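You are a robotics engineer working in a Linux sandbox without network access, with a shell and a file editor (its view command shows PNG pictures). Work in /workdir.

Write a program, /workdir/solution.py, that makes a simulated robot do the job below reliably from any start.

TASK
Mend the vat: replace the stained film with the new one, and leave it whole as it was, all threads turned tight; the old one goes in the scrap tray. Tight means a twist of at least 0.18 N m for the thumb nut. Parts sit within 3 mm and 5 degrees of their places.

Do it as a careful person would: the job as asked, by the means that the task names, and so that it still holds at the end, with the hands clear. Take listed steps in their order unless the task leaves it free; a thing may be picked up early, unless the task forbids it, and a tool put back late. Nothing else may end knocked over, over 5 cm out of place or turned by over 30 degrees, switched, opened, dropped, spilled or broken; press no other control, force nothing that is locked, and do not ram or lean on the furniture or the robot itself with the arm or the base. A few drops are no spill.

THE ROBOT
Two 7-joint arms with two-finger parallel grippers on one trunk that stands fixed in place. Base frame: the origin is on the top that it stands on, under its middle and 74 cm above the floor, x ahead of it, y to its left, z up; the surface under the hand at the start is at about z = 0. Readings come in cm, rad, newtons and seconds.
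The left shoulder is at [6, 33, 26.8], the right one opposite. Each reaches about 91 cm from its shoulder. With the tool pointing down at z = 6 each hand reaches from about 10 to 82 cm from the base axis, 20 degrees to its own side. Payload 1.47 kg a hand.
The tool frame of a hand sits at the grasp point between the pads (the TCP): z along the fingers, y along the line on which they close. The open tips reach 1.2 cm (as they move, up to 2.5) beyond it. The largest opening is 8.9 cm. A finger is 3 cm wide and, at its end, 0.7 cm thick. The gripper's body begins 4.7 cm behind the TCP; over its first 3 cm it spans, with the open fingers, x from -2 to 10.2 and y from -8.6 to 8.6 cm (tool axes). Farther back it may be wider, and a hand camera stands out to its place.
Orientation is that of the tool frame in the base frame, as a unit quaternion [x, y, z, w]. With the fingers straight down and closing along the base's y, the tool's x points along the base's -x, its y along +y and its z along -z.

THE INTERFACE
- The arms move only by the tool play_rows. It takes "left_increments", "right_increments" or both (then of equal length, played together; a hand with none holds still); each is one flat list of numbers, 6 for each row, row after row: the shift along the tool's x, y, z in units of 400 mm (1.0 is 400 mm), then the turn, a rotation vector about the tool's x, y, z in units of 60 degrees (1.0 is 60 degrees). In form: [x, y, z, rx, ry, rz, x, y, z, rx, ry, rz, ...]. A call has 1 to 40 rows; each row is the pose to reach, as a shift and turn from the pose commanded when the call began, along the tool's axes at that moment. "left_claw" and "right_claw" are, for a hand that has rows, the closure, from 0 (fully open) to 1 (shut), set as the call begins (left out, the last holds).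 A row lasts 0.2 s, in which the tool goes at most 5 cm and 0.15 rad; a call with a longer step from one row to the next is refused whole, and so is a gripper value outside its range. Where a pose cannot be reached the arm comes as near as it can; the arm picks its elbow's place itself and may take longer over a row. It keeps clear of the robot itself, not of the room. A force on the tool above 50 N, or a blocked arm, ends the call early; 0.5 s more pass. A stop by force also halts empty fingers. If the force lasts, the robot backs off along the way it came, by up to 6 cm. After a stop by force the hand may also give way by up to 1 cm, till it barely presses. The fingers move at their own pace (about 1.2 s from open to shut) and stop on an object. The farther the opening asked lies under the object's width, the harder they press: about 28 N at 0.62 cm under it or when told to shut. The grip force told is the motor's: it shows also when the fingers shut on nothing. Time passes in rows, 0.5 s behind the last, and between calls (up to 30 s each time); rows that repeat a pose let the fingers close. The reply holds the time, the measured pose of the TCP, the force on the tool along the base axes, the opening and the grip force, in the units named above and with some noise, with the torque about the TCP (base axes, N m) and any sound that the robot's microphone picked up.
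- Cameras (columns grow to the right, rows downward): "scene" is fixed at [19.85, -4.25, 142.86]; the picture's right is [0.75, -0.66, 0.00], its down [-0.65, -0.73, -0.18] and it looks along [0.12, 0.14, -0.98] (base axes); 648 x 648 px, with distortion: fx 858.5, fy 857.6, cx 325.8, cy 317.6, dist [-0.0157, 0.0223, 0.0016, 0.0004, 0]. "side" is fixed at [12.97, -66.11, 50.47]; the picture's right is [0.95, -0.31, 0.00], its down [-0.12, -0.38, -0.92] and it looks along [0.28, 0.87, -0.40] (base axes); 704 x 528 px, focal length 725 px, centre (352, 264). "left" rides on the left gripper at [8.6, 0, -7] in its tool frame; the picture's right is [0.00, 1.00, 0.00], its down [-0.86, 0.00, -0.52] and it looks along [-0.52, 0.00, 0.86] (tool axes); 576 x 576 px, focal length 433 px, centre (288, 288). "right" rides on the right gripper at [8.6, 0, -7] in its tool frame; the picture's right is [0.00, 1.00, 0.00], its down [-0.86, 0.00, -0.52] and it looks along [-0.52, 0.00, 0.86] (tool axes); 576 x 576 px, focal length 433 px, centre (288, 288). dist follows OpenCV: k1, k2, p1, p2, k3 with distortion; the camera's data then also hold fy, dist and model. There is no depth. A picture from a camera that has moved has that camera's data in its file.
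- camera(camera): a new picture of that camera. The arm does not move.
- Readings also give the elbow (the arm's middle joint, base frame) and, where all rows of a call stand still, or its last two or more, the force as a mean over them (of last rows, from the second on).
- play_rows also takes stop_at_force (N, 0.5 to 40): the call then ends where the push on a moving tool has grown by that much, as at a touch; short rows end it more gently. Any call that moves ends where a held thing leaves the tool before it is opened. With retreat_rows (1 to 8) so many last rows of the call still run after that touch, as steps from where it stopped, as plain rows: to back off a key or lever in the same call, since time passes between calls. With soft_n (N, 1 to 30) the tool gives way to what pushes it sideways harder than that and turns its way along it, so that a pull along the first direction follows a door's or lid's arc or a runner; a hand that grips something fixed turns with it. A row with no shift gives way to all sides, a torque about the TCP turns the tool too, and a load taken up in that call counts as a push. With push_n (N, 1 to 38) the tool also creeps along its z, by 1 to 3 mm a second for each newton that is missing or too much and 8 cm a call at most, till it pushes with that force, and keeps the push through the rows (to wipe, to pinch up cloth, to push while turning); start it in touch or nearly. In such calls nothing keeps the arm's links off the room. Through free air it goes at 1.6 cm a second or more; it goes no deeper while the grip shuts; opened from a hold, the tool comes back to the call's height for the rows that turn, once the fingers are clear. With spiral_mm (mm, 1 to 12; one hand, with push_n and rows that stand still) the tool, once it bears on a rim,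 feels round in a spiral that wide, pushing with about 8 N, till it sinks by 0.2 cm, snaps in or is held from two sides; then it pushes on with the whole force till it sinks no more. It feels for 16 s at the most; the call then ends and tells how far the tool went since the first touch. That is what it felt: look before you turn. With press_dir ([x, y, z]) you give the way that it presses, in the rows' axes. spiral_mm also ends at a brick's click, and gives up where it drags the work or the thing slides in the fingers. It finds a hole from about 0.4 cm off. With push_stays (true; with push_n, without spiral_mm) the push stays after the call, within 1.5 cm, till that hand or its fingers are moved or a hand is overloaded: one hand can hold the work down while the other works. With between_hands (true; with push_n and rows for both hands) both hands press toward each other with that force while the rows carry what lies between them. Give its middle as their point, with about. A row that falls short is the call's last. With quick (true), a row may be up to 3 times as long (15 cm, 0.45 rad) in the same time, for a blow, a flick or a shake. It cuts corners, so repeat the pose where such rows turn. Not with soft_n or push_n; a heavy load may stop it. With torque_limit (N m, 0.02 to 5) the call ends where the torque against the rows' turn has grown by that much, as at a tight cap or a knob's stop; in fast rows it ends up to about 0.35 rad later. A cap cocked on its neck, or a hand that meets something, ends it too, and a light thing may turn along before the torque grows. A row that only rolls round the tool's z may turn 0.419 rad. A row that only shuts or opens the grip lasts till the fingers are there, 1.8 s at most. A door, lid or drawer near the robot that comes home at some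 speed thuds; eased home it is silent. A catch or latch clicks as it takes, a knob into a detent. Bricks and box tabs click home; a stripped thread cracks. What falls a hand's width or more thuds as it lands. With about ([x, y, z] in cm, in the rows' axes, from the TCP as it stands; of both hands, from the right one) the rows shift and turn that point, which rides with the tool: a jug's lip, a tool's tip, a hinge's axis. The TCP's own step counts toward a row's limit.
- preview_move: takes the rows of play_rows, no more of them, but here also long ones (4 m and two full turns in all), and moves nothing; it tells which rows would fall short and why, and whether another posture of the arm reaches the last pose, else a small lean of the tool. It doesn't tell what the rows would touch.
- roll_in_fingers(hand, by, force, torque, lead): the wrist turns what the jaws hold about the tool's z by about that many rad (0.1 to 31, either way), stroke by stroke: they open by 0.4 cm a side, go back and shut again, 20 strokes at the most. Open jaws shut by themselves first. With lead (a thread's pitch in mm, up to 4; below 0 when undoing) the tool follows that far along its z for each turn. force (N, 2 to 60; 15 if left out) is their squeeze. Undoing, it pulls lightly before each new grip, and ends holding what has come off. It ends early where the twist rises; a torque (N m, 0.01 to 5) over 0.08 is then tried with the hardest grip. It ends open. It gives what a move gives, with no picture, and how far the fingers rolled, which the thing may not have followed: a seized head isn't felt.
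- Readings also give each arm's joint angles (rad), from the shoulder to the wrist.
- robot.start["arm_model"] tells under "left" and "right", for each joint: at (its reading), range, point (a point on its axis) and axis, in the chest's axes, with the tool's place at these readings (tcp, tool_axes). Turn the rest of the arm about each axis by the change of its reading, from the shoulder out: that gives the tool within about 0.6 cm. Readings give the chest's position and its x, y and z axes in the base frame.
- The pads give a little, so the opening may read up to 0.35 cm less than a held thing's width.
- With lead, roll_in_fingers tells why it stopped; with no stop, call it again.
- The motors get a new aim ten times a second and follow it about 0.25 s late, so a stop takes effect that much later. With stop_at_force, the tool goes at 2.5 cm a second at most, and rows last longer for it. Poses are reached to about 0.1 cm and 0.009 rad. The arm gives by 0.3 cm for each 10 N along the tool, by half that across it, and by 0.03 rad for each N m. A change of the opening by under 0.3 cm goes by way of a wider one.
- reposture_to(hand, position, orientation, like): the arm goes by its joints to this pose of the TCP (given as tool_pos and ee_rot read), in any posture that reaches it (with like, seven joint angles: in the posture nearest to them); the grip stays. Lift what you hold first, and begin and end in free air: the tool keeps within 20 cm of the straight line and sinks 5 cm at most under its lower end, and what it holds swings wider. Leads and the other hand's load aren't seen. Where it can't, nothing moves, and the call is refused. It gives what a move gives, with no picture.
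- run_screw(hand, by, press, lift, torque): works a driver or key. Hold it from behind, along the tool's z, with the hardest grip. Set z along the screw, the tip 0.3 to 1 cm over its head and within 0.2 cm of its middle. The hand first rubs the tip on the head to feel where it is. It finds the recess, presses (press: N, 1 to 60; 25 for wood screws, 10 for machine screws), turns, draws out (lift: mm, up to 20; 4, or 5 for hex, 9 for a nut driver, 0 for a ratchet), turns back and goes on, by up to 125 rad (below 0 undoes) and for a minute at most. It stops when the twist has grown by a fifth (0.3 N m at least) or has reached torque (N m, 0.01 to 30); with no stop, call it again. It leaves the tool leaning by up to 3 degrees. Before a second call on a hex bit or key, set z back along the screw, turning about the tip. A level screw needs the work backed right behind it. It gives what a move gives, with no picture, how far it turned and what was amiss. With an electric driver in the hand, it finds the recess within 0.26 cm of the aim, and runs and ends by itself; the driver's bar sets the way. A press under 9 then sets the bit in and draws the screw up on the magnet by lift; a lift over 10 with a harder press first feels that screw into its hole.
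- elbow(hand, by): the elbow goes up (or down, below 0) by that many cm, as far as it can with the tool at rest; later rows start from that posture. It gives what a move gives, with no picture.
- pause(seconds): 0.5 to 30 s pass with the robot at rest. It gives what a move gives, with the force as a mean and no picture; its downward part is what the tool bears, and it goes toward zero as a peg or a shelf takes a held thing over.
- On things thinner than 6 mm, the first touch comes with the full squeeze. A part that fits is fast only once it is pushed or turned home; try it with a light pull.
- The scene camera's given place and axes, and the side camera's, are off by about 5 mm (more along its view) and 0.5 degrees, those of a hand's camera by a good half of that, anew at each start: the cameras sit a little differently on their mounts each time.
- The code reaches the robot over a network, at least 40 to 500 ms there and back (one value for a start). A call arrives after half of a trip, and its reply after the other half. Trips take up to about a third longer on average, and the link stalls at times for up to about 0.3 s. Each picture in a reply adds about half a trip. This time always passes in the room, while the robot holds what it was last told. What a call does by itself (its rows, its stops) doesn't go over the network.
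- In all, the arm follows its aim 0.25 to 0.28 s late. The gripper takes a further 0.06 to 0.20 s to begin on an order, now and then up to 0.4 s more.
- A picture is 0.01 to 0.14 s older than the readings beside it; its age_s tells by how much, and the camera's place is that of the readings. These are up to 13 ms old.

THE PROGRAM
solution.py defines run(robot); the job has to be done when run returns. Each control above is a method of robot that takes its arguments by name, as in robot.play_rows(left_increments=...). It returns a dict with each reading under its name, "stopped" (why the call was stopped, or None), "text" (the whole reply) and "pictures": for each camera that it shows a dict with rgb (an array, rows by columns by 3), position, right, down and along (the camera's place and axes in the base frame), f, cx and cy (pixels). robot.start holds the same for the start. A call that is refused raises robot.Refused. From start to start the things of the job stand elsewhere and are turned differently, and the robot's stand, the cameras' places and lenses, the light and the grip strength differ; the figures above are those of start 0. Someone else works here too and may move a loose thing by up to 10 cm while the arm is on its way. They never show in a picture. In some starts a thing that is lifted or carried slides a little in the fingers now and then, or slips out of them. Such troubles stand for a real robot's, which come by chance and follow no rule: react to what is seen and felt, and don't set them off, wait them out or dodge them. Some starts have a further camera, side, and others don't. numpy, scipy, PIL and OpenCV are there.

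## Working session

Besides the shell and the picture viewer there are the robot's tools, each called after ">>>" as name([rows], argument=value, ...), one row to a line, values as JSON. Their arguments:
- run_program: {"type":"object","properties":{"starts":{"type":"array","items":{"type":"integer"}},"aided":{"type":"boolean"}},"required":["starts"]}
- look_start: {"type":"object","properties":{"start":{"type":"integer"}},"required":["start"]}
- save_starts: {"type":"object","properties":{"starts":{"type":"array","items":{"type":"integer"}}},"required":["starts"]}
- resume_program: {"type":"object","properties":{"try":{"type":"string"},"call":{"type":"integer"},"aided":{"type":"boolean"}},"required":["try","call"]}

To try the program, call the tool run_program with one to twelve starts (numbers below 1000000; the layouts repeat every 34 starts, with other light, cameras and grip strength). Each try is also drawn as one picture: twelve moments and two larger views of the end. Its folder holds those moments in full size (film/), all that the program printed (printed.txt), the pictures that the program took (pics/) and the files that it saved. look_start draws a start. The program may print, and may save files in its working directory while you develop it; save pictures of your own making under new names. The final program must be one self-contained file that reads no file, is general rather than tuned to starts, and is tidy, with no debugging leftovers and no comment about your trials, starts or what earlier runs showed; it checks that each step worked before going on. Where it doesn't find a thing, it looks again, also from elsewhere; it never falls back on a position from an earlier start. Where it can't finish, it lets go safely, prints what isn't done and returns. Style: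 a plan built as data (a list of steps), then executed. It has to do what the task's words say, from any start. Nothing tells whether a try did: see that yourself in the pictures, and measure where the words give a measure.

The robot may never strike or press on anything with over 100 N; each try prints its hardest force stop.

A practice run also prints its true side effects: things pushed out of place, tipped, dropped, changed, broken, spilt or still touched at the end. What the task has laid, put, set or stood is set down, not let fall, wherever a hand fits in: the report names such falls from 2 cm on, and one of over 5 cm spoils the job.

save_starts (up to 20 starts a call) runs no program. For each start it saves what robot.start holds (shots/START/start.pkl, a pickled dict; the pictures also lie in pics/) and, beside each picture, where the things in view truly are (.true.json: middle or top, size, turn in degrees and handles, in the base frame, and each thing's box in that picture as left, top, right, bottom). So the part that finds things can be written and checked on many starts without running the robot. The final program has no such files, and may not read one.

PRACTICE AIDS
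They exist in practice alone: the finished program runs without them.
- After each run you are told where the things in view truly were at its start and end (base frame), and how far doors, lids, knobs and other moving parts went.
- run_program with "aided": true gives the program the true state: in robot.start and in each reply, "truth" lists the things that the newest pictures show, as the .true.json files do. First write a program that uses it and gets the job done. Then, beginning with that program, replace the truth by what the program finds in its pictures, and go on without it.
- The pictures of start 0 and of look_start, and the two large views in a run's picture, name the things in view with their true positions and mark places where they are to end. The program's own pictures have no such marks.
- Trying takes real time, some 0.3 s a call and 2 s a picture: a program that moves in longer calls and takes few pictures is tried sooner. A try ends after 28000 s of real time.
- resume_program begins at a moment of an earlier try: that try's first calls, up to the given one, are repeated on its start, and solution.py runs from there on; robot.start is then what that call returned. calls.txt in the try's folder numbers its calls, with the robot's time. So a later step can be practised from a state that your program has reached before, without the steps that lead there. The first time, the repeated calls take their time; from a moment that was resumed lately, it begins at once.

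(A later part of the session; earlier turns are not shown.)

```bash
cd /workdir && ls && wc -l src/*.py && cat mk.sh dbg.py && cat src/a_head.py src/b_shapes.py
```

```text
__pycache__
dbg.py
dev.py
e1.py
e2.py
e3.py
e4.py
e5.py
e6.py
e7.py
fake.py
lib0.py
mk.sh
mont.py
pics
runs
shots
solution.py
src
start0
summ.py
t1.py
t2.py
t3.py
t4.py
t5.py
t6.py
t7.py
t8.py
t9.py
v
   84 src/a_head.py
  179 src/b_shapes.py
  259 src/c_vision.py
  114 src/d_room.py
  136 src/e_motion.py
  139 src/f_planning.py
  530 src/g_job.py
 1441 total
#!/bin/bash
# ./mk.sh            -> final build ; ./mk.sh dbg.py [eN.py] -> development build
python3 - "$@" <<'P'
import glob,sys
parts=[open(f).read().strip('\n') for f in sorted(glob.glob('/workdir/src/[a-z]_*.py'))+['/workdir/'+a for a in sys.argv[1:]]]
open('/workdir/solution.py','w').write('\n\n\n'.join(parts)+'\n')
P
python3 -m py_compile /workdir/solution.py
# ---- development only
import pickle as _pk
_N = [0]
_LOG = open('log.txt', 'w')
def _fmt(w):
    if isinstance(w, Fit): return '%s m%.2f n%d c%.2f' % (_fmt(w.pose), w.matched, w.seen, w.coloured)
    if isinstance(w, dict): return '{' + ', '.join(k + ' ' + _fmt(v) for k, v in w.items()) + '}'
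    if isinstance(w, np.ndarray) and w.shape == (4, 4): return '<%.2f %.2f %.2f y%.1f t%.1f>' % (*w[:3, 3], np.degrees(yaw_of(w)), np.degrees(tilt_of(w)))
    if isinstance(w, np.ndarray) and w.shape == (6,): return '(%.2f %.2f %.2f | %.2f %.2f %.2f)' % (*w[:3], *np.degrees(w[3:]))
    if isinstance(w, (np.ndarray, list, tuple)): return str(np.round(np.array(w, float), 3).tolist())
    if isinstance(w, float): return '%.2f' % w
    return str(w)
def note(*words):
    _LOG.write(' '.join(_fmt(w) for w in words) + '\n'); _LOG.flush()
def _dlook(self):
    r = self.robot.camera(camera=self.name); pic = r["pictures"][self.name]
    _N[0] += 1
    tr = r.get('truth')
    _pk.dump(dict(pic=pic, p=self.reading('tool_pos'), q=self.reading('ee_rot'), op=self.opening, truth=tr, mount=self.mount, hand=self.name, load=self.load, grip=self.grip, poses=dict(_J[0].room.poses) if _J else None, pile=list(_J[0].room.pile) if _J else None), open('%02d_%s.pkl' % (_N[0], self.name), 'wb'))
    note('  [pic %d %s]' % (_N[0], self.name), '' if not tr else '; '.join('%s %s y%d%s' % (t['name'].replace('vat ', '').replace(' frame', '').replace('thumb ', '').replace(' film', '').replace('scrap ', ''), ' '.join('%.1f' % c for c in t['centre'][:2] + t['foot_top_z'][:1]), t['yaw'], ' t%d' % t['tilt'] if t['tilt'] else '') for t in tr if 'centre' in t and t['name'] in ('vat foot', 'thumb nut', 'vat wall', 'seal frame', 'stained film', 'new film', 'scrap tray')))
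    return View(pic, self.mount, self.pose, self.opening)
Hand.look = _dlook
_J = []
_init = Job.__init__
def _dinit(self, robot): _init(self, robot); _J.append(self)
Job.__init__ = _dinit
_call = Hand.call
def _dcall(self, control, **a):
    s = _call(self, control, **a); r = self.readings; n = self.name; T = self.pose
    opts = ' '.join('%s=%s' % (k.replace(n + '_', '').replace('stop_at_', ''), round(v, 2) if isinstance(v, float) else v) for k, v in a.items() if not k.endswith('increments') and k not in ('hand', 'orientation', 'like'))
    snd = [l for l in r['text'].split('\n') if not l.startswith(('left_', 'right_', 'chest', 't:', 'stopped', 'left joints', 'right joints'))]
    note('    %6.1f %s %s%d %s p %s psi %.2f tilt %.1f F %s T %s op %.2f/%d J %s %s %s' % (r['t'], n[0], control[:4], len(a.get(n + '_increments', [])) // 6, opts, r[n + '_tool_pos'], np.degrees(wrap(side_of(T))), 180 - np.degrees(tilt_of(T)), r[n + '_ft_force'], r[n + '_torque'], self.opening, r[n + '_gripper_force'], np.round(r[n + '_joint angles'], 1)[[0, 2, 6]].tolist(), 'STOP ' + s if s else '', snd or ''))
    return s
Hand.call = _dcall
"""Mend the resin vat: swap the stained film for the new one and screw the vat together again.

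Lengths are in cm, angles in rad, forces in N and torques in N m, all in the base frame
unless a name says otherwise. Poses are 4 x 4 matrices.
"""
import itertools
from collections import namedtuple

import cv2
import numpy as np
from scipy import ndimage
from scipy.spatial.transform import Rotation


# ---------------------------------------------------------------- poses

UP = np.array([0.0, 0.0, 1.0])


def pose(position=(0, 0, 0), turn=(0, 0, 0)):
    """The pose with this position and this rotation vector."""
    T = np.eye(4)
    T[:3, :3] = Rotation.from_rotvec(turn).as_matrix()
    T[:3, 3] = position
    return T


def flat(x, y, z, yaw):
    return pose((x, y, z), (0, 0, yaw))


def inverse(T):
    return np.linalg.inv(T)


def apply(T, points):
    return np.asarray(points, float) @ T[:3, :3].T + T[:3, 3]


def shifted(T, shift):
    return pose(shift) @ T


def raised(T, dz):
    return shifted(T, (0, 0, dz))


def at_height(T, z):
    return raised(T, z - T[2, 3])


def turn_of(T):
    return Rotation.from_matrix(T[:3, :3]).as_rotvec()


def yaw_of(T):
    return float(np.arctan2(T[1, 0], T[0, 0]))


def tilt_of(T):
    return float(np.arccos(np.clip(T[2, 2], -1, 1)))


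def levelled(T):
    return flat(*T[:3, 3], yaw_of(T))


def wrap(angle, period=2 * np.pi):
    return (angle + period / 2) % period - period / 2


def heading(angle):
    return np.array([np.cos(angle), np.sin(angle), 0.0])


def bearing(vector):
    return float(np.arctan2(vector[1], vector[0]))


def pointing_down(position, side, pitch=0.0):
    """A tool pose with the fingers down and the hand camera toward the bearing `side`."""
    return flat(*position, side) @ pose(turn=(np.pi, 0, 0)) @ pose(turn=(0, pitch, 0))


# ---------------------------------------------------------------- the shapes of the things

STUD_X, STUD_RADIUS, STUD_TOP = 9.0, 0.3, 5.0
EAR_END, EAR_HALF, LAYER, HOLE_RADIUS = 10.3, 1.5, 0.9, 0.36
WINDOW, BEVEL = (6.5, 3.8), (0.015, 0.04)
SLEEVE_RADIUS, KNOB_RADIUS, KNOB_FOOT, NUT_HEIGHT = 0.7, 1.3, 2.3, 3.5
NUT_SEAT, THREAD_PITCH = 3.6, 0.1
TRAY_HALF, TRAY_HEIGHT, TRAY_FLOOR, TRAY_RIM = (13.0, 7.5), 2.6, 0.4, 0.6
HALF_TURN = flat(0, 0, 0, np.pi)


def box(low, high):
    low, high = np.minimum(low, high), np.maximum(low, high)
    return np.concatenate([(low + high) / 2, (high - low) / 2])


def line(a, b, step=0.35, margin=0.2):
    """Points along a straight edge, each with the edge's direction."""
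    a, b = np.array(a, float), np.array(b, float)
    length = np.linalg.norm(b - a)
    along = np.linspace(margin, length - margin, max(2, int(length / step)))
    direction = (b - a) / length
    return np.hstack([a + along[:, None] * direction, np.tile(direction, (len(along), 1))])


def circle(x, z, radius, count):
    a = np.linspace(0, 2 * np.pi, count, endpoint=False)
    zero = 0 * a
    return np.column_stack([x + radius * np.cos(a), radius * np.sin(a), z + zero, -np.sin(a), np.cos(a), zero])


def rectangle(hx, hy, z, margin=0.2):
    corners = [(hx, hy, z), (-hx, hy, z), (-hx, -hy, z), (hx, -hy, z)]
    return np.vstack([line(corners[i - 1], corners[i], margin=margin) for i in range(4)])


class Shape:
    """Edges to look for, boxes that hide what lies behind them, and skins: a colour with points that show it.
    `top` is the height of the face that shows best from above. Posts are upright round parts."""

    def __init__(self, edges, boxes, skins, half, top, posts=()):
        self.edges, self.boxes, self.skins = np.vstack(edges), np.vstack(boxes), skins
        self.half, self.top, self.posts = np.array(half), top, list(posts)
        self.hull = self.edges[::4, :3]

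    def bounds(self, margin):
        """A box round the whole shape."""
        return box(np.array([*-self.half, 0]) - margin, np.array([*self.half, self.top]) + margin)

    def outline(self, eye):
        """The edges, with the flanks of the round parts as they show from the point `eye`."""
        flanks = []
        for x, radius, low, high in self.posts:
            toward = eye[:2] - (x, 0)
            spread = np.arccos(min(1.0, radius / max(np.linalg.norm(toward), 1e-6)))
            for sign in (1, -1):
                foot = (x, 0, 0) + radius * heading(bearing(toward) + sign * spread)
                flanks.append(line(foot + low * UP, foot + high * UP, 0.12, 0.1))
        return np.vstack([self.edges] + flanks)


def frame_shape(colour, bar, height=LAYER, studs=False, opaque=False):
    """A rectangular frame with an ear at each end; its origin is under its middle."""
    ix, iy = WINDOW
    ox, oy = ix + bar, iy + bar
    side, rim = BEVEL
    end, wide = EAR_END - side, EAR_HALF - side
    edges, posts = [], []
    boxes = [box((-ix, -iy, 0), (ix, iy, 0.1))] if opaque else []
    for z in (rim, height - rim):
        edges += [rectangle(ox - side, oy - side, z), rectangle(ix + side, iy + side, z)]
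    for sx in (1, -1):
        boxes += [box((sx * ix, -oy, 0), (sx * ox, oy, height)), box((-ox, sx * iy, 0), (ox, sx * oy, height)),
                  box((sx * ix, -EAR_HALF, 0), (sx * EAR_END, EAR_HALF, LAYER))]
        for z in (rim, LAYER - rim):
            edges.append(line((sx * end, -wide, z), (sx * end, wide, z)))
            edges += [line((sx * ox, y, z), (sx * end, y, z)) for y in (wide, -wide)]
        edges += [line((sx * (ox - side), y, 0), (sx * (ox - side), y, height)) for y in (oy - side, side - oy)]
        if studs:
            edges.append(circle(sx * STUD_X, STUD_TOP - rim, STUD_RADIUS - 0.03, 12))
            posts.append((sx * STUD_X, STUD_RADIUS, LAYER, STUD_TOP))
        else:
            edges.append(circle(sx * STUD_X, LAYER - rim, HOLE_RADIUS, 14))
    skins = [(colour, rectangle(ox - bar / 2, oy - bar / 2, height)[::2, :3])]
    if studs:
        skins.append((colour, rectangle(ox, oy, height / 2)[::2, :3]))
    return Shape(edges, boxes, skins, (EAR_END, oy), height, posts)


def round_boxes(radius, low, high):
    """Boxes that fill most of an upright cylinder."""
    reaches = [radius * heading(angle)[:2] for angle in np.radians([12, 28, 45, 62, 78])]
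    return [box((*-reach, low), (*reach, high)) for reach in reaches]


def nut_shape():
    """A brass sleeve under a black knob; its origin is the mouth of the sleeve."""
    edges = [circle(0, 0, SLEEVE_RADIUS, 36), circle(0, KNOB_FOOT, KNOB_RADIUS, 48),
             circle(0, NUT_HEIGHT, KNOB_RADIUS, 48)]
    boxes = round_boxes(SLEEVE_RADIUS, 0, KNOB_FOOT) + round_boxes(KNOB_RADIUS, KNOB_FOOT, NUT_HEIGHT)
    skins = [("black", np.vstack([circle(0, NUT_HEIGHT, radius, 12)[:, :3] for radius in (0.4, 0.9)])),
             ("brass", np.vstack([circle(0, z, SLEEVE_RADIUS - 0.05, 16)[:, :3] for z in (0.4, 0.8, 1.2)]))]
    posts = [(0, SLEEVE_RADIUS, 0, KNOB_FOOT), (0, KNOB_RADIUS, KNOB_FOOT, NUT_HEIGHT)]
    return Shape(edges, boxes, skins, (KNOB_RADIUS, KNOB_RADIUS), NUT_HEIGHT, posts)


def tray_shape():
    hx, hy = TRAY_HALF
    rim = TRAY_HEIGHT - 0.2
    skins = [(colour, rectangle(hx + out, hy + out, rim, 1.5)[::2, :3])
             for colour, out in (("green", -0.3), ("grey", 0.4))]
    boxes = [box((-hx, -hy, 0), (hx, hy, TRAY_FLOOR))]
    for sign in (1, -1):
        boxes += [box((sign * hx, -hy, 0), (sign * (hx - TRAY_RIM), hy, rim)),
                  box((-hx, sign * hy, 0), (hx, sign * (hy - TRAY_RIM), rim))]
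    return Shape([rectangle(hx, hy, rim, 1.5)], boxes, skins, TRAY_HALF, rim)


SHAPES = {
    "foot": frame_shape("black", 1.4, studs=True),
    "stained film": frame_shape("brown", 1.0, opaque=True),
    "new film": frame_shape("blue", 1.0),
    "seal": frame_shape("red", 0.9),
    "wall": frame_shape("grey", 0.8, height=2.6),
    "first nut": nut_shape(),
    "second nut": nut_shape(),
    "tray": tray_shape(),
}
NUTS = ("first nut", "second nut")
SEATS = {
    "foot": np.zeros(3),
    "stained film": LAYER * UP,
    "new film": LAYER * UP,
    "seal": 2 * LAYER * UP,
    "wall": 3 * LAYER * UP,
    "first nut": np.array([STUD_X, 0, NUT_SEAT]),
    "second nut": np.array([-STUD_X, 0, NUT_SEAT]),
}


def pile_shape(names):
    """The shape of the foot with these parts, listed from the bottom up, in their seats."""
    frames = [name for name in names if name not in NUTS]
    edges, boxes, skins, posts = [], [], [], []
    for name in frames[::-1] + [name for name in names if name in NUTS]:
        shape, seat = SHAPES[name], SEATS[name]
        edges.append(shape.edges + (*seat, 0, 0, 0))
        boxes.append(shape.boxes + (*seat, 0, 0, 0))
        skins += [(colour, points + seat) for colour, points in shape.skins]
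        posts += [(x + seat[0], radius, low + seat[2], high + seat[2]) for x, radius, low, high in shape.posts]
    return Shape(edges, boxes, skins, SHAPES["foot"].half, SEATS[frames[-1]][2] + SHAPES[frames[-1]].top, posts)


def tip_reach(opening):
    """How far the finger tips lie beyond the TCP at this opening."""
    return float(np.interp(opening, [0, 1.8, 2.7, 4.0, 6.2, 8.9], [2.5, 2.54, 2.52, 2.42, 2.09, 1.25]))


def finger_boxes(opening):
    """Boxes round the fingers and their knuckles, in the tool frame."""
    tip, inner = tip_reach(opening), opening / 2 - 0.06
    sections = [(1.25, 0.9, -0.1, 1.0), (1.6, 0.9, 1.0, 4.2), (1.4, 1.5, 1.4, 4.2), (1.9, 2.0, 3.5, 5.2),
                (1.9, 3.0, 5.2, 8.0)]
    return np.array([box((-wide, side * inner, tip - near), (wide, side * (inner + thick), tip - far))
                     for side in (1, -1) for wide, thick, near, far in sections])


def corners(boxes):
    signs = np.array(list(itertools.product((-1, 1), repeat=3)))
    return (boxes[:, None, :3] + signs * boxes[:, None, 3:]).reshape(-1, 3)


def hand_hull(opening):
    """Points on the outside of the fingers, the gripper's body and the camera, in the tool frame."""
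    span = 6.5 + 0.24 * opening
    body = [(x, y, -4.7) for x in (-2, 2) for y in np.linspace(-span, span, 7)]
    camera = [(x, y, -4.7) for x in (4, 6, 8, 10.2) for y in (-2.2, 0, 2.2)]
    wrist = circle(0, -11.0, 7.0, 16)[:, :3]
    return np.vstack([corners(finger_boxes(opening)), body, camera, wrist])
```

```bash
cd /workdir && cat src/c_vision.py src/d_room.py
```

```text
# ---------------------------------------------------------------- seeing

Fit = namedtuple("Fit", "pose matched seen coloured")


def colour_masks(rgb):
    """For each colour of the things, and for the bare table, how well each pixel shows it, from 0 to 1."""
    image = cv2.GaussianBlur(rgb.astype(np.float32), (0, 0), 0.8)
    pixels = image[::4, ::4].reshape(-1, 3)
    plain = pixels[(np.ptp(pixels, axis=1) < 0.3 * pixels.max(axis=1)) & (pixels.min(axis=1) > 60)]
    table = np.median(plain if len(plain) > 200 else pixels, axis=0) + 1
    r, g, b = np.moveaxis(image / table, 2, 0)
    level = np.maximum(np.maximum(r, g), b)
    scale = level + 0.08

    def ramp(value, low, high):
        return np.clip((value - low) / (high - low), 0, 1)

    chroma = (level - np.minimum(np.minimum(r, g), b)) / scale
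    warm = ramp(g / (r + 1e-3), 0.5, 0.62) * ramp((g - b) / scale, 0.04, 0.1) * ramp((r - g) / scale, 0.02, 0.06)
    soft = cv2.GaussianBlur(np.log(level + 0.1), (0, 0), 1.2)
    slope = np.hypot(*np.gradient(soft))
    return {
        "table": ramp(-slope, -0.022, -0.012) * ramp(-chroma, -0.12, -0.08) * ramp(level, 0.45, 0.55),
        "blue": ramp((b - r) / scale, 0.15, 0.3) * ramp((b - g) / scale, 0.06, 0.14),
        "red": ramp((r - np.maximum(g, b)) / scale, 0.25, 0.42),
        "green": ramp((g - np.maximum(r, b)) / scale, 0.08, 0.18),
        "brown": warm * ramp(chroma, 0.12, 0.2),
        "brass": warm * ramp((g - b) / scale, 0.25, 0.4),
        "black": ramp(-level, -0.62, -0.48) * ramp(-chroma, -0.32, -0.2),
        "grey": ramp(level, 0.35, 0.5) * ramp(-chroma, -0.22, -0.14),
    }


class View:
    """One picture, with the pose of its camera and, for a hand camera, of the fingers."""

    def __init__(self, picture, mount=None, tool=None, opening=None):
        self.rgb = np.asarray(picture["rgb"])[:, :, :3]
        self.image = cv2.GaussianBlur(self.rgb.astype(np.float32), (0, 0), 0.7)
        axes = np.column_stack([picture[key] for key in ("right", "down", "along")])
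        self.given = pose(picture["position"], Rotation.from_matrix(axes).as_rotvec())
        self.camera = self.given if mount is None else self.given @ mount
        self.focal = np.array([picture["f"], picture.get("fy", picture["f"])], float)
        self.centre = np.array([picture["cx"], picture["cy"]], float) - 0.5
        self.dist = np.array(picture.get("dist", np.zeros(5)), float)
        self.tool = tool
        self.fingers = [] if tool is None else [(tool, finger_boxes(opening))]
        self.colours = colour_masks(self.rgb)

    @property
    def eye(self):
        return self.camera[:3, 3]

    def project(self, points):
        """Pixels of these points; those behind the camera or far beside it go far out of the picture."""
        local = apply(inverse(self.camera), points)
        xy = local[..., :2] / np.maximum(local[..., 2:], 1e-3)
        x, y = np.moveaxis(np.clip(xy, -1.5, 1.5), -1, 0)
        k1, k2, p1, p2, k3 = self.dist
        r2 = x * x + y * y
        gain = 1 + r2 * (k1 + r2 * (k2 + r2 * k3))
        bent = np.stack([x * gain + 2 * p1 * x * y + p2 * (r2 + 2 * x * x),
                         y * gain + p1 * (r2 + 2 * y * y) + 2 * p2 * x * y], axis=-1)
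        return np.where(((r2 < 2) & (local[..., 2] > 1))[..., None], bent * self.focal + self.centre, -1e4)

    def inside(self, pixels, border=4):
        size = np.array(self.rgb.shape[1::-1])
        return np.all((pixels > border) & (pixels < size - 1 - border), axis=-1)

    def visible(self, points, solids=()):
        """Which points lie in the picture and behind none of the solids, given as (pose, boxes)."""
        clear = self.inside(self.project(points))
        for T, boxes in itertools.chain(solids, self.fingers):
            back = inverse(T)
            eye = apply(back, self.eye)
            ray = apply(back, points[clear]) - eye
            ray = np.where(np.abs(ray) < 1e-9, 1e-9, ray)[:, None]
            middle, half = boxes[:, :3] - eye, boxes[:, 3:] - np.minimum(boxes[:, 3:] / 2, 0.06)
            a, b = (middle - half) / ray, (middle + half) / ray
            enter, leave = np.minimum(a, b).max(axis=2), np.maximum(a, b).min(axis=2)
            clear[clear] = ~np.any((enter < leave) & (enter < 1) & (leave > 0), axis=1)
        return clear

    def sample(self, image, pixels):
        pixels = pixels.astype(np.float32)
        return cv2.remap(image, pixels[..., 0], pixels[..., 1], cv2.INTER_LINEAR)

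    def shades(self, colour, points, solids=()):
        """How well each of the visible ones among these points shows the colour."""
        points = points[self.visible(points, solids)]
        return self.sample(self.colours[colour], self.project(points)[None])[0] if len(points) else np.zeros(0)

    def match_edges(self, shape, T, solids, reach):
        """For the visible edge points: the point, its normal in the picture, the distance in pixels
        to the nearest picture edge within reach, and the strength of that edge (0 where there is none)."""
        edges = shape.outline(apply(inverse(T), self.eye))
        points, directions = apply(T, edges[:, :3]), edges[:, 3:] @ T[:3, :3].T
        shown = self.visible(points, [(T, shape.boxes), *solids])
        points, directions = points[shown], directions[shown]
        if not len(points):
            return points, np.zeros((0, 2)), np.zeros(0), np.zeros(0)
        pixels = self.project(points)
        along = self.project(points + 0.01 * directions) - pixels
        along /= np.linalg.norm(along, axis=1, keepdims=True) + 1e-12
        normals = along[:, ::-1] * (1, -1)
        steps = np.arange(-reach - 1, reach + 1.01, 0.5)
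        across = pixels[:, None] + steps[None, :, None] * normals[:, None]
        profile = sum(self.sample(self.image, across + k * along[:, None]) for k in (-1.5, 0, 1.5)) / 3
        slope = np.linalg.norm(profile[:, 2:] - profile[:, :-2], axis=2)
        left, here, right = slope[:, :-2], slope[:, 1:-1], slope[:, 2:]
        steps = steps[2:-2]
        peaks = (here >= left) & (here > right) & (here > 4)
        appeal = peaks * np.minimum(here, 40) * np.exp(-0.5 * (steps / (0.6 * reach)) ** 2)
        rows, best = np.arange(len(points)), appeal.argmax(axis=1)
        left, here, right = left[rows, best], here[rows, best], right[rows, best]
        offsets = steps[best] + 0.25 * (left - right) / np.minimum(left - 2 * here + right, -1e-6)
        found = peaks[rows, best]
        return points, normals, np.where(found, offsets, 0), found * np.minimum(here / 25, 1)

    def edge_rows(self, shape, T, solids, reach):
        """Weighted least-squares rows that tie the thing's pose (columns 0 to 5) and the camera's
        mount (columns 6 to 11) to the picture's edges (column 12)."""
        points, normals, offsets, strength = self.match_edges(shape, T, solids, reach)
        local = apply(inverse(self.camera), points)
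        pull = normals * self.focal / local[:, 2:]
        pull = np.column_stack([pull, -np.sum(pull * local[:, :2], axis=1) / local[:, 2]])
        in_base = pull @ self.camera[:3, :3].T
        rows = np.hstack([in_base, np.cross(points - T[:3, 3], in_base), -pull, -np.cross(local, pull),
                          offsets[:, None]])
        weights = strength / (1 + (offsets / (0.3 * reach)) ** 2)
        return rows * np.sqrt(weights)[:, None]


LYING = np.array([3, 3, 1e-3, 1e-4, 1e-4, 0.3])
LOOSE = np.array([3, 3, 1.0, 0.15, 0.15, 0.3])
MOUNT_SPREAD = np.array([0.3, 0.3, 0.4, 0.006, 0.006, 0.006])
REACHES = (10, 8, 6, 4, 3, 2, 2, 2)


def nudged(T, step):
    """The pose shifted by step[:3] and turned about its own origin by step[3:]."""
    return pose(T[:3, 3] + step[:3], step[3:]) @ pose(-T[:3, 3]) @ T


def step_between(A, B):
    """The step that nudges pose A to pose B."""
    return np.concatenate([B[:3, 3] - A[:3, 3], turn_of(B @ inverse(A))])


def judge(views, shape, T, solids):
    """The share of the visible edges that the pictures show, their number, and how well the colours show."""
    matches = [view.match_edges(shape, T, solids, 2) for view in views]
    good = np.concatenate([(strength > 0) & (np.abs(offsets) < 1.2) for _, _, offsets, strength in matches])
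    solids = [(T, shape.boxes), *solids]
    shades = np.concatenate([view.shades(colour, apply(T, points), solids)
                             for colour, points in shape.skins for view in views])
    return Fit(T, good.sum() / (len(good) + 5), len(good), shades.sum() / (len(shades) + 1))


def fit_shape(views, shape, guess, solids=(), spread=LYING, reaches=REACHES, axes=np.eye(3)):
    """The pose near the guess at which the shape's edges lie on those of the pictures.
    `spread` tells how far each shift and turn, along `axes`, may be expected to be from the guess."""
    T = guess
    prior = np.kron(np.eye(2), axes.T) / np.asarray(spread)[:, None]
    for reach in reaches:
        rows = np.vstack([view.edge_rows(shape, T, solids, reach) for view in views])
        A = np.vstack([rows[:, :6], prior])
        b = np.concatenate([rows[:, 12], -prior @ step_between(guess, T)])
        T = nudged(T, np.linalg.lstsq(A, b, rcond=None)[0])
    return judge(views, shape, T, solids)


def fit_mount(views, shape, poses):
    """How the hand camera sits on its mount, and the pose of a shape that stood still on the table.
    `poses` tells where each of the views shows the shape if the camera sits as given."""
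    T, mount = at_height(levelled(poses[0]), 0), np.zeros(6)
    start, prior = T, np.diag(1 / np.concatenate([[3, 3, 0.1, 1e-3, 1e-3, 0.3], MOUNT_SPREAD]))
    for reach in (3, 6, 4, 3, 2, 2, 2):
        blocks = [view.edge_rows(shape, seen, (), reach) for view, seen in zip(views, poses)]
        for rows, seen in zip(blocks, poses):
            rows[:, 12] += rows[:, :6] @ step_between(T, seen)
        rows = np.vstack(blocks)
        so_far = np.concatenate([step_between(start, T), mount])
        step = np.linalg.lstsq(np.vstack([rows[:, :12], prior]), np.concatenate([rows[:, 12], -prior @ so_far]),
                               rcond=None)[0]
        T, mount = nudged(T, step[:6]), mount + step[6:]
        poses = [T] * len(views)
        for view in views:
            view.camera = view.given @ pose(mount[:3], mount[3:])
    return pose(mount[:3], mount[3:]), T


def grid(low, high, cell):
    """Points on the table, indexed by x and y."""
    x, y = np.meshgrid(np.arange(low[0], high[0], cell), np.arange(low[1], high[1], cell), indexing="ij")
    return np.stack([x, y, 0 * x], axis=-1)


def gather(layer, offsets, weights, border):
    """For each cell of a padded layer, the weighted mean of the layer at these offsets from it."""
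    rows, columns = np.array(layer.shape) - 2 * border
    total = np.zeros((rows, columns), np.float32)
    for (i, j), weight in zip(np.round(offsets[:, :2]).astype(int) + border, weights / len(offsets)):
        cv2.scaleAdd(layer[i:i + rows, j:j + columns], float(weight), total, total)
    return total


def propose(view, shape, z, solids, count=3, cell=0.25):
    """Level poses at height z for which the picture shows something like the shape's top face."""
    coarse = grid((-4, -76), (68, 76), 4 * cell) + (z + shape.top) * UP
    shown = view.visible(coarse.reshape(-1, 3), solids).reshape(coarse.shape[:2])
    if shown.sum() < 20:
        return []
    i, j, rows, columns = cv2.boundingRect(shown.T.astype(np.uint8))
    shown = np.kron(shown[i:i + rows, j:j + columns], np.ones((4, 4)))
    points = coarse[i, j] + grid((0, 0), np.array(shown.shape) * cell, cell)
    pixels = view.project(points)
    border = int(np.linalg.norm(shape.half) / cell) + 5

    def layer(values):
        return np.pad(cv2.GaussianBlur((values * shown).astype(np.float32), (0, 0), 0.8), border)

    gx, gy = np.gradient(view.sample(view.image, pixels), axis=(0, 1))
    xx, xy, yy = [np.sum(a * b, axis=2) for a, b in ((gx, gx), (gx, gy), (gy, gy))]
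    weight = view.inside(pixels) / (xx + yy + 60)
    cosine, sine = layer((xx - yy) * weight), layer(2 * xy * weight)
    skins = [(layer(view.sample(view.colours[colour], pixels)), skin[::1 + len(skin) // 30])
             for colour, skin in shape.skins if abs(skin[0, 2] - shape.top) < 0.1]
    face = shape.edges[(np.abs(shape.edges[:, 2] - shape.top) < 0.1) & (shape.edges[:, 5] == 0)]
    face = face[::1 + len(face) // 90]
    yaws = np.radians(np.arange(0, 180, 3)) if shape.half[0] > shape.half[1] else [0.0]
    scores = []
    for yaw in yaws:
        turn = flat(0, 0, 0, yaw)
        edge, twice = apply(turn, face[:, :3]) / cell, 2 * (yaw + np.arctan2(face[:, 4], face[:, 3]))
        score = gather(cosine, edge, -np.cos(twice), border) + gather(sine, edge, -np.sin(twice), border)
        for shades, skin in skins:
            score *= gather(shades, apply(turn, skin) / cell, np.ones(len(skin)), border) + 0.05
        scores.append(score)
    best, which = np.max(scores, axis=0), np.argmax(scores, axis=0)
    found, least = [], max(0.01, 0.5 * best.max())
    while len(found) < count and best.max() > least:
        at = np.unravel_index(best.argmax(), best.shape)
        found.append(flat(*points[at][:2], z, yaws[which[at]]))
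        best[np.linalg.norm(points - points[at], axis=2) < 0.7] = 0
    return found


def merit(fit, shape):
    """How surely a fit shows the shape, from 0 to 1."""
    return fit.matched * fit.coloured * min(1.0, fit.seen / (0.2 * len(shape.edges)))


def search(views, shape, heights, solids=(), spread=LYING):
    """The best fit of the shape anywhere in one of the pictures, or None."""
    fits = [fit_shape([view], shape, guess, solids, spread)
            for view in views for z in heights for guess in propose(view, shape, z, solids)]
    return max(fits, key=lambda fit: merit(fit, shape) + 0.2 * fit.seen / len(shape.edges), default=None)
# ---------------------------------------------------------------- what is where

FLOOR_LOW, FLOOR_HIGH, FLOOR_CELL = (-10, -76), (70, 76), 0.5
FLOOR = grid(FLOOR_LOW, FLOOR_HIGH, FLOOR_CELL)

# Upright parts of the robot as rounded boxes: x, y, half length, half width, rounding, top.
TRUNK = [(0, 0, 0, 0, 5.1, 8.0), (-2, 0, 9.1, 1.9, 1.0, 11.2), (-5, 0, 5, 0, 1.8, 99)]
SHOULDER_RADIUS = 6.5


def on_floor(layer, points):
    """The values that a map of the table has under these points."""
    cells = np.round((points[..., :2] - FLOOR_LOW) / FLOOR_CELL).astype(int)
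    cells = np.clip(cells, 0, np.array(layer.shape) - 1)
    return layer[cells[..., 0], cells[..., 1]]


def footprint(T, block, margin):
    """The cells of the table within the margin of a box at this pose."""
    outline = (apply(T, corners(block[None]))[:, :2] - FLOOR_LOW) / FLOOR_CELL
    outline = cv2.convexHull(np.round(outline[:, ::-1] * 16).astype(np.int32))
    cells = np.zeros(FLOOR.shape[:2], np.uint8)
    cv2.fillConvexPoly(cells, outline, 1, shift=4)
    cv2.polylines(cells, [outline], True, 1, max(1, int(2 * margin / FLOOR_CELL)), shift=4)
    return cells > 0


class Room:
    """The poses of the things at rest, the parts in the pile on the foot, and a map of the bare table."""

    def __init__(self, shoulders):
        self.pile = ["foot", "stained film", "seal", "wall", *NUTS]
        self.poses = {}
        self.uprights = np.array(TRUNK + [(x, y, 0, 0, SHOULDER_RADIUS, 99) for x, y, _ in shoulders])
        self.bare = np.zeros(FLOOR.shape[:2], bool)
        self.clutter = np.zeros(FLOOR.shape[:2])

    def unit(self, name):
        """The name under which a part is looked for: the pile goes by its foot."""
        return "foot" if name in self.pile else name

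    def shape(self, unit):
        return pile_shape(self.pile) if unit == "foot" else SHAPES[unit]

    def seat(self, name):
        return self.poses["foot"] @ pose(SEATS[name])

    def pose(self, name):
        return self.seat(name) if name in self.pile else self.poses[name]

    def resting(self, without=()):
        names = [name for name in SHAPES if self.unit(name) in self.poses]
        return [name for name in names if name not in without]

    def members(self, unit):
        return list(self.pile) if unit == "foot" else [unit]

    def solids(self, without=()):
        return [(self.pose(name), SHAPES[name].boxes) for name in self.resting(without)]

    def note(self, unit, T):
        """Records a pose. The things look the same after a half turn, so the nearer of the two is kept."""
        if unit in self.poses and abs(wrap(yaw_of(T) - yaw_of(self.poses[unit]))) > np.pi / 2:
            T = T @ HALF_TURN
        self.poses[unit] = T

    def take(self, name):
        if name in self.pile:
            self.pile.remove(name)
        self.poses.pop(name, None)

    def add_to_pile(self, name):
        self.poses.pop(name, None)
        self.pile.append(name)

    def read_floor(self, views):
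        """Maps the bare table. Whatever else is not a known thing is clutter that may rise away from its rim."""
        known = [(self.pose(name), SHAPES[name].bounds(1.3)[None]) for name in self.resting()]
        points = FLOOR.reshape(-1, 3)
        seen, busy = np.zeros_like(self.bare), np.zeros_like(self.bare)
        for view in views:
            plain = view.sample(cv2.erode(view.colours["table"], np.ones((5, 5))), view.project(FLOOR)) > 0.3
            seen |= view.visible(points).reshape(seen.shape)
            busy |= view.visible(points, known).reshape(seen.shape) & ~plain
        labels, _ = ndimage.label(seen & ~ndimage.binary_dilation(busy, iterations=2))
        table = np.isin(labels, [on_floor(labels, T[:3, 3]) for T in self.poses.values()]) & (labels > 0)
        self.bare = ndimage.binary_dilation(table, iterations=2)
        depth = ndimage.distance_transform_edt(~self.bare & (FLOOR[..., 0] > 14)) * FLOOR_CELL
        self.clutter = np.where(depth > 1, np.minimum(1.5 + 1.5 * depth, 20), 0)

    def heights(self, margin, without=()):
        """For each cell of the table, the height of the tallest thing within the margin."""
        heights = ndimage.maximum_filter(self.clutter, 1 + 2 * int(margin / FLOOR_CELL))
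        for name in self.resting(without):
            T, shape = self.pose(name), SHAPES[name]
            posts = [box((x - radius, -radius, low), (x + radius, radius, high)) for x, radius, low, high in shape.posts]
            for block in [*shape.boxes, *posts]:
                top = apply(T, corners(block[None]))[:, 2].max()
                heights = np.maximum(heights, top * footprint(T, block, margin))
        return heights

    def spare_room(self, booked, without=()):
        """For each cell of the table, the distance to the nearest place that is not bare or is booked."""
        free = self.bare.copy()
        for name, T in [*booked.items(), *((name, self.pose(name)) for name in self.resting(without))]:
            free &= ~footprint(T, SHAPES[name].bounds(0), 0)
        return ndimage.distance_transform_edt(free) * FLOOR_CELL

    def gap(self, points):
        """The least distance from each set of points to the robot's upright parts."""
        x, y, hx, hy, rounding, top = self.uprights.T
        points = points[..., None, :]
        beside = np.hypot(np.maximum(np.abs(points[..., 0] - x) - hx, 0), np.maximum(np.abs(points[..., 1] - y) - hy, 0))
        return np.maximum(beside - rounding, points[..., 2] - top).min(axis=(-1, -2))
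```

```bash
cd /workdir && cat src/e_motion.py src/f_planning.py
```

```text
# ---------------------------------------------------------------- moving

ROW_SHIFT, ROW_TURN, ROW_ROLL, ROWS_PER_CALL = 4.0, 0.13, 0.41, 23
ROW_UNITS = np.array([40, 40, 40, np.pi / 3, np.pi / 3, np.pi / 3])
WIDEST, WRIST_RANGE, NEAREST, FARTHEST = 8.9, 2.5, 19.0, 68.0
CAMERA_PLACE, CAMERA_SLANT = np.array([8.6, 0, -7.0]), 0.545


class Trouble(Exception):
    """A move or a step has not worked out."""


def side_of(tool):
    """The bearing from the tool's axis toward the hand camera."""
    return bearing(tool[:3, 1]) + np.pi / 2


def straight(A, B, stride=ROW_SHIFT):
    """Poses one row apart that lead from A to B."""
    step = step_between(A, B)
    count = int(np.ceil(max(np.linalg.norm(step[:3]) / stride, np.linalg.norm(step[3:]) / ROW_TURN, 1e-6)))
    return [nudged(A, step * i / count) for i in range(1, count + 1)]


def rows_for(origin, poses):
    steps = [inverse(origin) @ T for T in poses]
    return [float(value) for T in steps for value in np.concatenate([T[:3, 3], turn_of(T)]) / ROW_UNITS]


def viewpoint(target, side, distance, pitch):
    """The tool pose at which the hand camera looks at the target from this bearing and distance."""
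    tool = pointing_down((0, 0, 0), side, pitch)
    along = np.array([-np.sin(CAMERA_SLANT), 0, np.cos(CAMERA_SLANT)])
    return shifted(tool, np.asarray(target, float) - apply(tool, CAMERA_PLACE + distance * along))


class Hand:
    """One arm with its gripper and camera. `readings` is shared by the hands and holds the newest reply."""

    def __init__(self, robot, readings, name):
        self.robot, self.readings, self.name = robot, readings, name
        model = robot.start["arm_model"][name]
        self.base = np.array([*np.add(model["point"][0], readings["chest position"])[:2], 0])
        self.sense = -np.sign(np.dot(model["axis"][6], model["tool_axes"][2]))
        self.mount = None
        self.load = None
        self.grip = None
        self.failures = []

    def reading(self, key):
        return self.readings[f"{self.name}_{key}"]

    @property
    def pose(self):
        return pose(self.reading("tool_pos"), Rotation.from_quat(self.reading("ee_rot")).as_rotvec())

    @property
    def opening(self):
        return self.reading("opening")

    @property
    def last_joint(self):
        """The last joint's angle, counted the way that bearings grow."""
        return self.sense * self.reading("joint angles")[6]

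    def distance(self, tool):
        return float(np.linalg.norm((tool[:3, 3] - self.base)[:2]))

    def wrist(self, tool, near=0.0):
        """How far the camera is turned from pointing away from the shoulder, which the last joint follows."""
        return near + wrap(side_of(tool) - bearing(tool[:3, 3] - self.base) - near)

    def hull(self, opening=None):
        """Points on the outside of the hand and of what it holds, in the tool frame."""
        points = hand_hull(self.opening if opening is None else opening)
        return points if self.load is None else np.vstack([points, apply(self.grip, SHAPES[self.load].hull)])

    def call(self, control, **arguments):
        """Runs a control of the robot and returns why it stopped, or None."""
        try:
            self.readings.update(getattr(self.robot, control)(**arguments))
        except self.robot.Refused as refusal:
            raise Trouble(f"{control} was refused: {refusal}") from refusal
        return self.readings["stopped"]

    def rows(self, increments, opening=None, **options):
        if opening is not None:
            options[f"{self.name}_claw"] = float(np.clip(1 - opening / WIDEST, 0, 1))
        return self.call("play_rows", **{f"{self.name}_increments": increments}, **options)

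    def play(self, poses, opening=None, **options):
        """Plays the poses as rows and returns why they were stopped, or None."""
        origin = self.pose
        for first in range(0, len(poses), ROWS_PER_CALL):
            part = poses[first:first + ROWS_PER_CALL]
            stopped = self.rows(rows_for(origin, part), opening, **options)
            if stopped:
                return stopped
            origin = part[-1]
        return None

    def follow(self, poses, opening=None):
        """Goes through the poses in free air and makes sure that the hand arrives."""
        stopped = self.play(poses + poses[-1:], opening)
        miss = step_between(self.pose, poses[-1])
        if stopped or np.linalg.norm(miss[:3]) > 1.0 or np.linalg.norm(miss[3:]) > 0.06:
            raise Trouble(f"the {self.name} hand did not arrive: {stopped or 'it fell short'}")

    def move(self, goal, stride=ROW_SHIFT, opening=None):
        self.follow(straight(self.pose, goal, stride), opening)

    def settle(self, goal, tolerance=0.04, lever=8.0):
        """Repeats small moves until points within `lever` of the tool are this near to their places."""
        for _ in range(6):
            self.move(goal, stride=1.5)
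            miss = step_between(self.pose, goal)
            if max(np.linalg.norm(miss[:2]), abs(miss[2]) / 2, lever * abs(miss[5])) < tolerance:
                return

    def feel(self, goal, force, stride=0.15):
        """Goes slowly toward the goal and tells whether the hand met something on the way."""
        return self.play(straight(self.pose, goal, stride), stop_at_force=force) is not None

    def set_opening(self, opening):
        self.rows([0.0] * 6, opening)

    def roll(self, angle, opening, pitch=0.0, **options):
        """Sets the fingers, then turns about the tool's axis, clockwise if positive, following a thread."""
        count = int(np.ceil(abs(angle) / ROW_ROLL))
        last = np.array([0, 0, pitch * angle / (2 * np.pi), 0, 0, angle]) / ROW_UNITS
        shares = [0, 0, *np.linspace(0, 1, count + 1)]
        return self.rows([float(value) for share in shares for value in share * last], opening, **options)

    def look(self):
        picture = self.robot.camera(camera=self.name)["pictures"][self.name]
        return View(picture, self.mount, self.pose, self.opening)
# ---------------------------------------------------------------- choosing grips, places and ways

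FRAME_OPENING, NUT_OPENING = 2.3, 4.0
SIDE_MARGIN, TOP_MARGIN, CARRY_HEIGHT, EMPTY_HEIGHT = 1.5, 1.2, 4.0, 9.0
STOPOVERS = [(x, y, share) for x in (22, 30, 38) for y in range(-40, 41, 10) for share in (0, 0.5, 1)]


def open_width(name):
    return NUT_OPENING if name in NUTS else FRAME_OPENING


def held_width(name):
    return 2 * KNOB_RADIUS if name in NUTS else SHAPES[name].half[1] - WINDOW[1]


def like_poses(name, T):
    """The poses in which the thing takes up the same place as at T."""
    count = 16 if name in NUTS else 2
    return [T @ flat(0, 0, 0, 2 * np.pi * i / count) for i in range(count)]


def grasps(name):
    """Tool poses in the thing's frame: on a nut's knob, or on a long bar with an ear in the camera's view."""
    width = held_width(name)
    if name in NUTS:
        tips = [(0, 0, KNOB_FOOT - 0.1)]
    else:
        z = max(SHAPES[name].top - 1.6, 0.27 if "film" in name else 0.2)
        tips = [(1.8, side * (WINDOW[1] + width / 2), z) for side in (1, -1)]
    return [T @ pointing_down(np.add(tip, tip_reach(width) * UP), 0)
            for T in like_poses(name, np.eye(4)) for tip in tips]


def overlap(heights, points):
    """How far each set of points reaches down into what stands on the table."""
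    return (on_floor(heights, points) - points[..., 2]).max(axis=-1)


def strain(hand, room, tool, hull, heights):
    """How awkward a pose is for the hand; infinite where it will not do."""
    distance, wrist = hand.distance(tool), abs(hand.wrist(tool))
    if not NEAREST <= distance <= FARTHEST or wrist > WRIST_RANGE:
        return np.inf
    points = apply(tool, hull)
    gap = room.gap(points)
    if gap < 0.5:
        return np.inf
    excess = np.array([24 - distance, distance - 55, wrist - 1.8, 2.5 - gap, overlap(heights, points)])
    failed = sum(np.linalg.norm((tool - T)[:2, 3]) < 2 and abs(wrap(side_of(tool) - side_of(T))) < 0.3
                 for T in hand.failures)
    return np.maximum(excess, 0) @ (2, 1, 8, 8, 30) + 100 * failed


def free_sweep(hand, room, position, heights):
    """The widest range of wrist angles through which the hand can turn at this position."""
    angles = np.arange(-2.9, 2.91, 0.05)
    hull = hand_hull(NUT_OPENING)
    points = np.array([apply(pointing_down(position, bearing(position - hand.base) + a), hull) for a in angles])
    labels, count = ndimage.label((room.gap(points) > 0.8) & (overlap(heights, points) < 0))
    runs = [angles[labels == label] for label in range(1, count + 1)]
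    widest = max(runs, key=len, default=np.zeros(1))
    return widest[0], widest[-1]


def free_spots(room, name, near, booked):
    """Places on the bare table for the thing, those close to `near` and snug among the others first."""
    shape, margin = SHAPES[name], 2.8 if name in NUTS else 2.0
    spare = room.spare_room(booked, without=[name])
    middles = grid((10, -60), (50, 60), 1.0).reshape(-1, 3)
    middles = middles[on_floor(spare, middles) > shape.half[1] + margin]
    outline = np.vstack([rectangle(*(shape.half * k), 0, 0)[::3, :3] for k in (0.5, 1)])
    ranked = []
    for yaw in [0.0] if name in NUTS else np.radians(np.arange(0, 180, 10)):
        clear = on_floor(spare, middles[:, None] + apply(flat(0, 0, 0, yaw), outline))
        cost = np.linalg.norm(middles - near, axis=1) + 3 * clear.mean(axis=1) - 6 * np.minimum(clear.min(axis=1), 3.5)
        ranked += [(cost[i], *middles[i], yaw) for i in np.flatnonzero(clear.min(axis=1) >= margin)]
    given = np.zeros((0, 3))
    for _, x, y, z, yaw in sorted(ranked):
        if not np.any((np.hypot(*(given[:, :2] - (x, y)).T) < 3) & (np.abs(wrap(given[:, 2] - yaw, np.pi)) < 0.4)):
            given = np.vstack([given, (x, y, yaw)])
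            yield flat(x, y, z, yaw)


def trace(hand, goal, stopover):
    """Poses from the hand's own to the goal, by way of a stopover (x, y, share of the turn) if one is given."""
    start = hand.pose
    turn = (hand.wrist(goal) - hand.wrist(start, hand.last_joint)
            + wrap(bearing(goal[:3, 3] - hand.base) - bearing(start[:3, 3] - hand.base)))
    first, last = [inverse(pointing_down(T[:3, 3], side_of(T))) @ T for T in (start, goal)]
    lean = step_between(first, last)
    marks = [np.array([*start[:3, 3], 0]), np.array([*goal[:3, 3], 1])]
    if stopover:
        marks.insert(1, np.array([*stopover[:2], (start[2, 3] + goal[2, 3]) / 2, stopover[2]]))
    samples = marks[:1]
    for a, b in zip(marks, marks[1:]):
        swing = (b[3] - a[3]) * np.hypot(turn, np.linalg.norm(lean))
        count = int(max(np.linalg.norm((b - a)[:3]) / ROW_SHIFT * 1.15, swing / ROW_TURN * 1.02)) + 1
        samples += list(np.linspace(a, b, count + 1)[1:])
    return [pointing_down(at[:3], side_of(start) + at[3] * turn) @ nudged(first, at[3] * lean) for at in samples]


def clear_way(hand, room, poses, hull, heights):
    """The poses raised above everything in the way, a load no higher than need be, and the cost of that way."""
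    z = np.array([T[2, 3] for T in poses])
    need = z + overlap(heights, np.array([apply(T, hull) for T in poses]))
    if hand.load:
        need[[0, -1]] = np.maximum(need, z)[[0, -1]]
    apart = np.abs(np.subtract.outer(*[np.arange(len(z))] * 2))
    safe = (need - 1.5 * np.maximum(apart - 1, 0)).max(axis=1)
    safe = safe if hand.load else np.maximum(safe, z)
    poses = [at_height(T, height) for T, height in zip(poses, safe)]
    gaps = room.gap(np.array([apply(T, hull) for T in poses]))
    distances = np.array([hand.distance(T) for T in poses])
    wrists = np.unwrap([hand.wrist(T, hand.last_joint) for T in poses])
    faults = np.maximum(0, [min(2.5, gaps[0], gaps[-1]) - 0.2 - gaps.min(),
                            min(NEAREST + 2, distances[0], distances[-1]) - 0.5 - distances.min(),
                            5 * (np.abs(wrists).max() - max(WRIST_RANGE, abs(wrists[0])) - 0.1),
                            0.2 * (safe.max() - max(z.max(), 14) - 3)])
    if gaps.min() < min(0.3, gaps[0] - 0.1, gaps[-1] - 0.1):
        faults[0] = np.inf
    return poses, faults.sum()


def travel(hand, room, goal, opening=None):
    """Takes the hand and its load to the goal, clear of the things and of the robot's trunk."""
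    hull = hand.hull(max(hand.opening, opening or 0))
    heights = np.maximum(room.heights(SIDE_MARGIN) + TOP_MARGIN, CARRY_HEIGHT if hand.load else EMPTY_HEIGHT)
    ways = [clear_way(hand, room, trace(hand, goal, None), hull, heights)]
    if ways[0][1] > 0:
        ways += [clear_way(hand, room, trace(hand, goal, stopover), hull, heights) for stopover in STOPOVERS]
    way, fault = min(ways, key=lambda way: len(way[0]) + 20 * way[1])
    marks = [hand.pose, *way[int(way[0][2, 3] < hand.pose[2, 3] + 0.3):], goal]
    try:
        if fault == np.inf:
            raise Trouble(f"there is no clear way for the {hand.name} hand")
        hand.follow([T for a, b in zip(marks, marks[1:]) for T in straight(a, b)], opening)
    except Trouble:
        hand.failures.append(goal)
        raise
```

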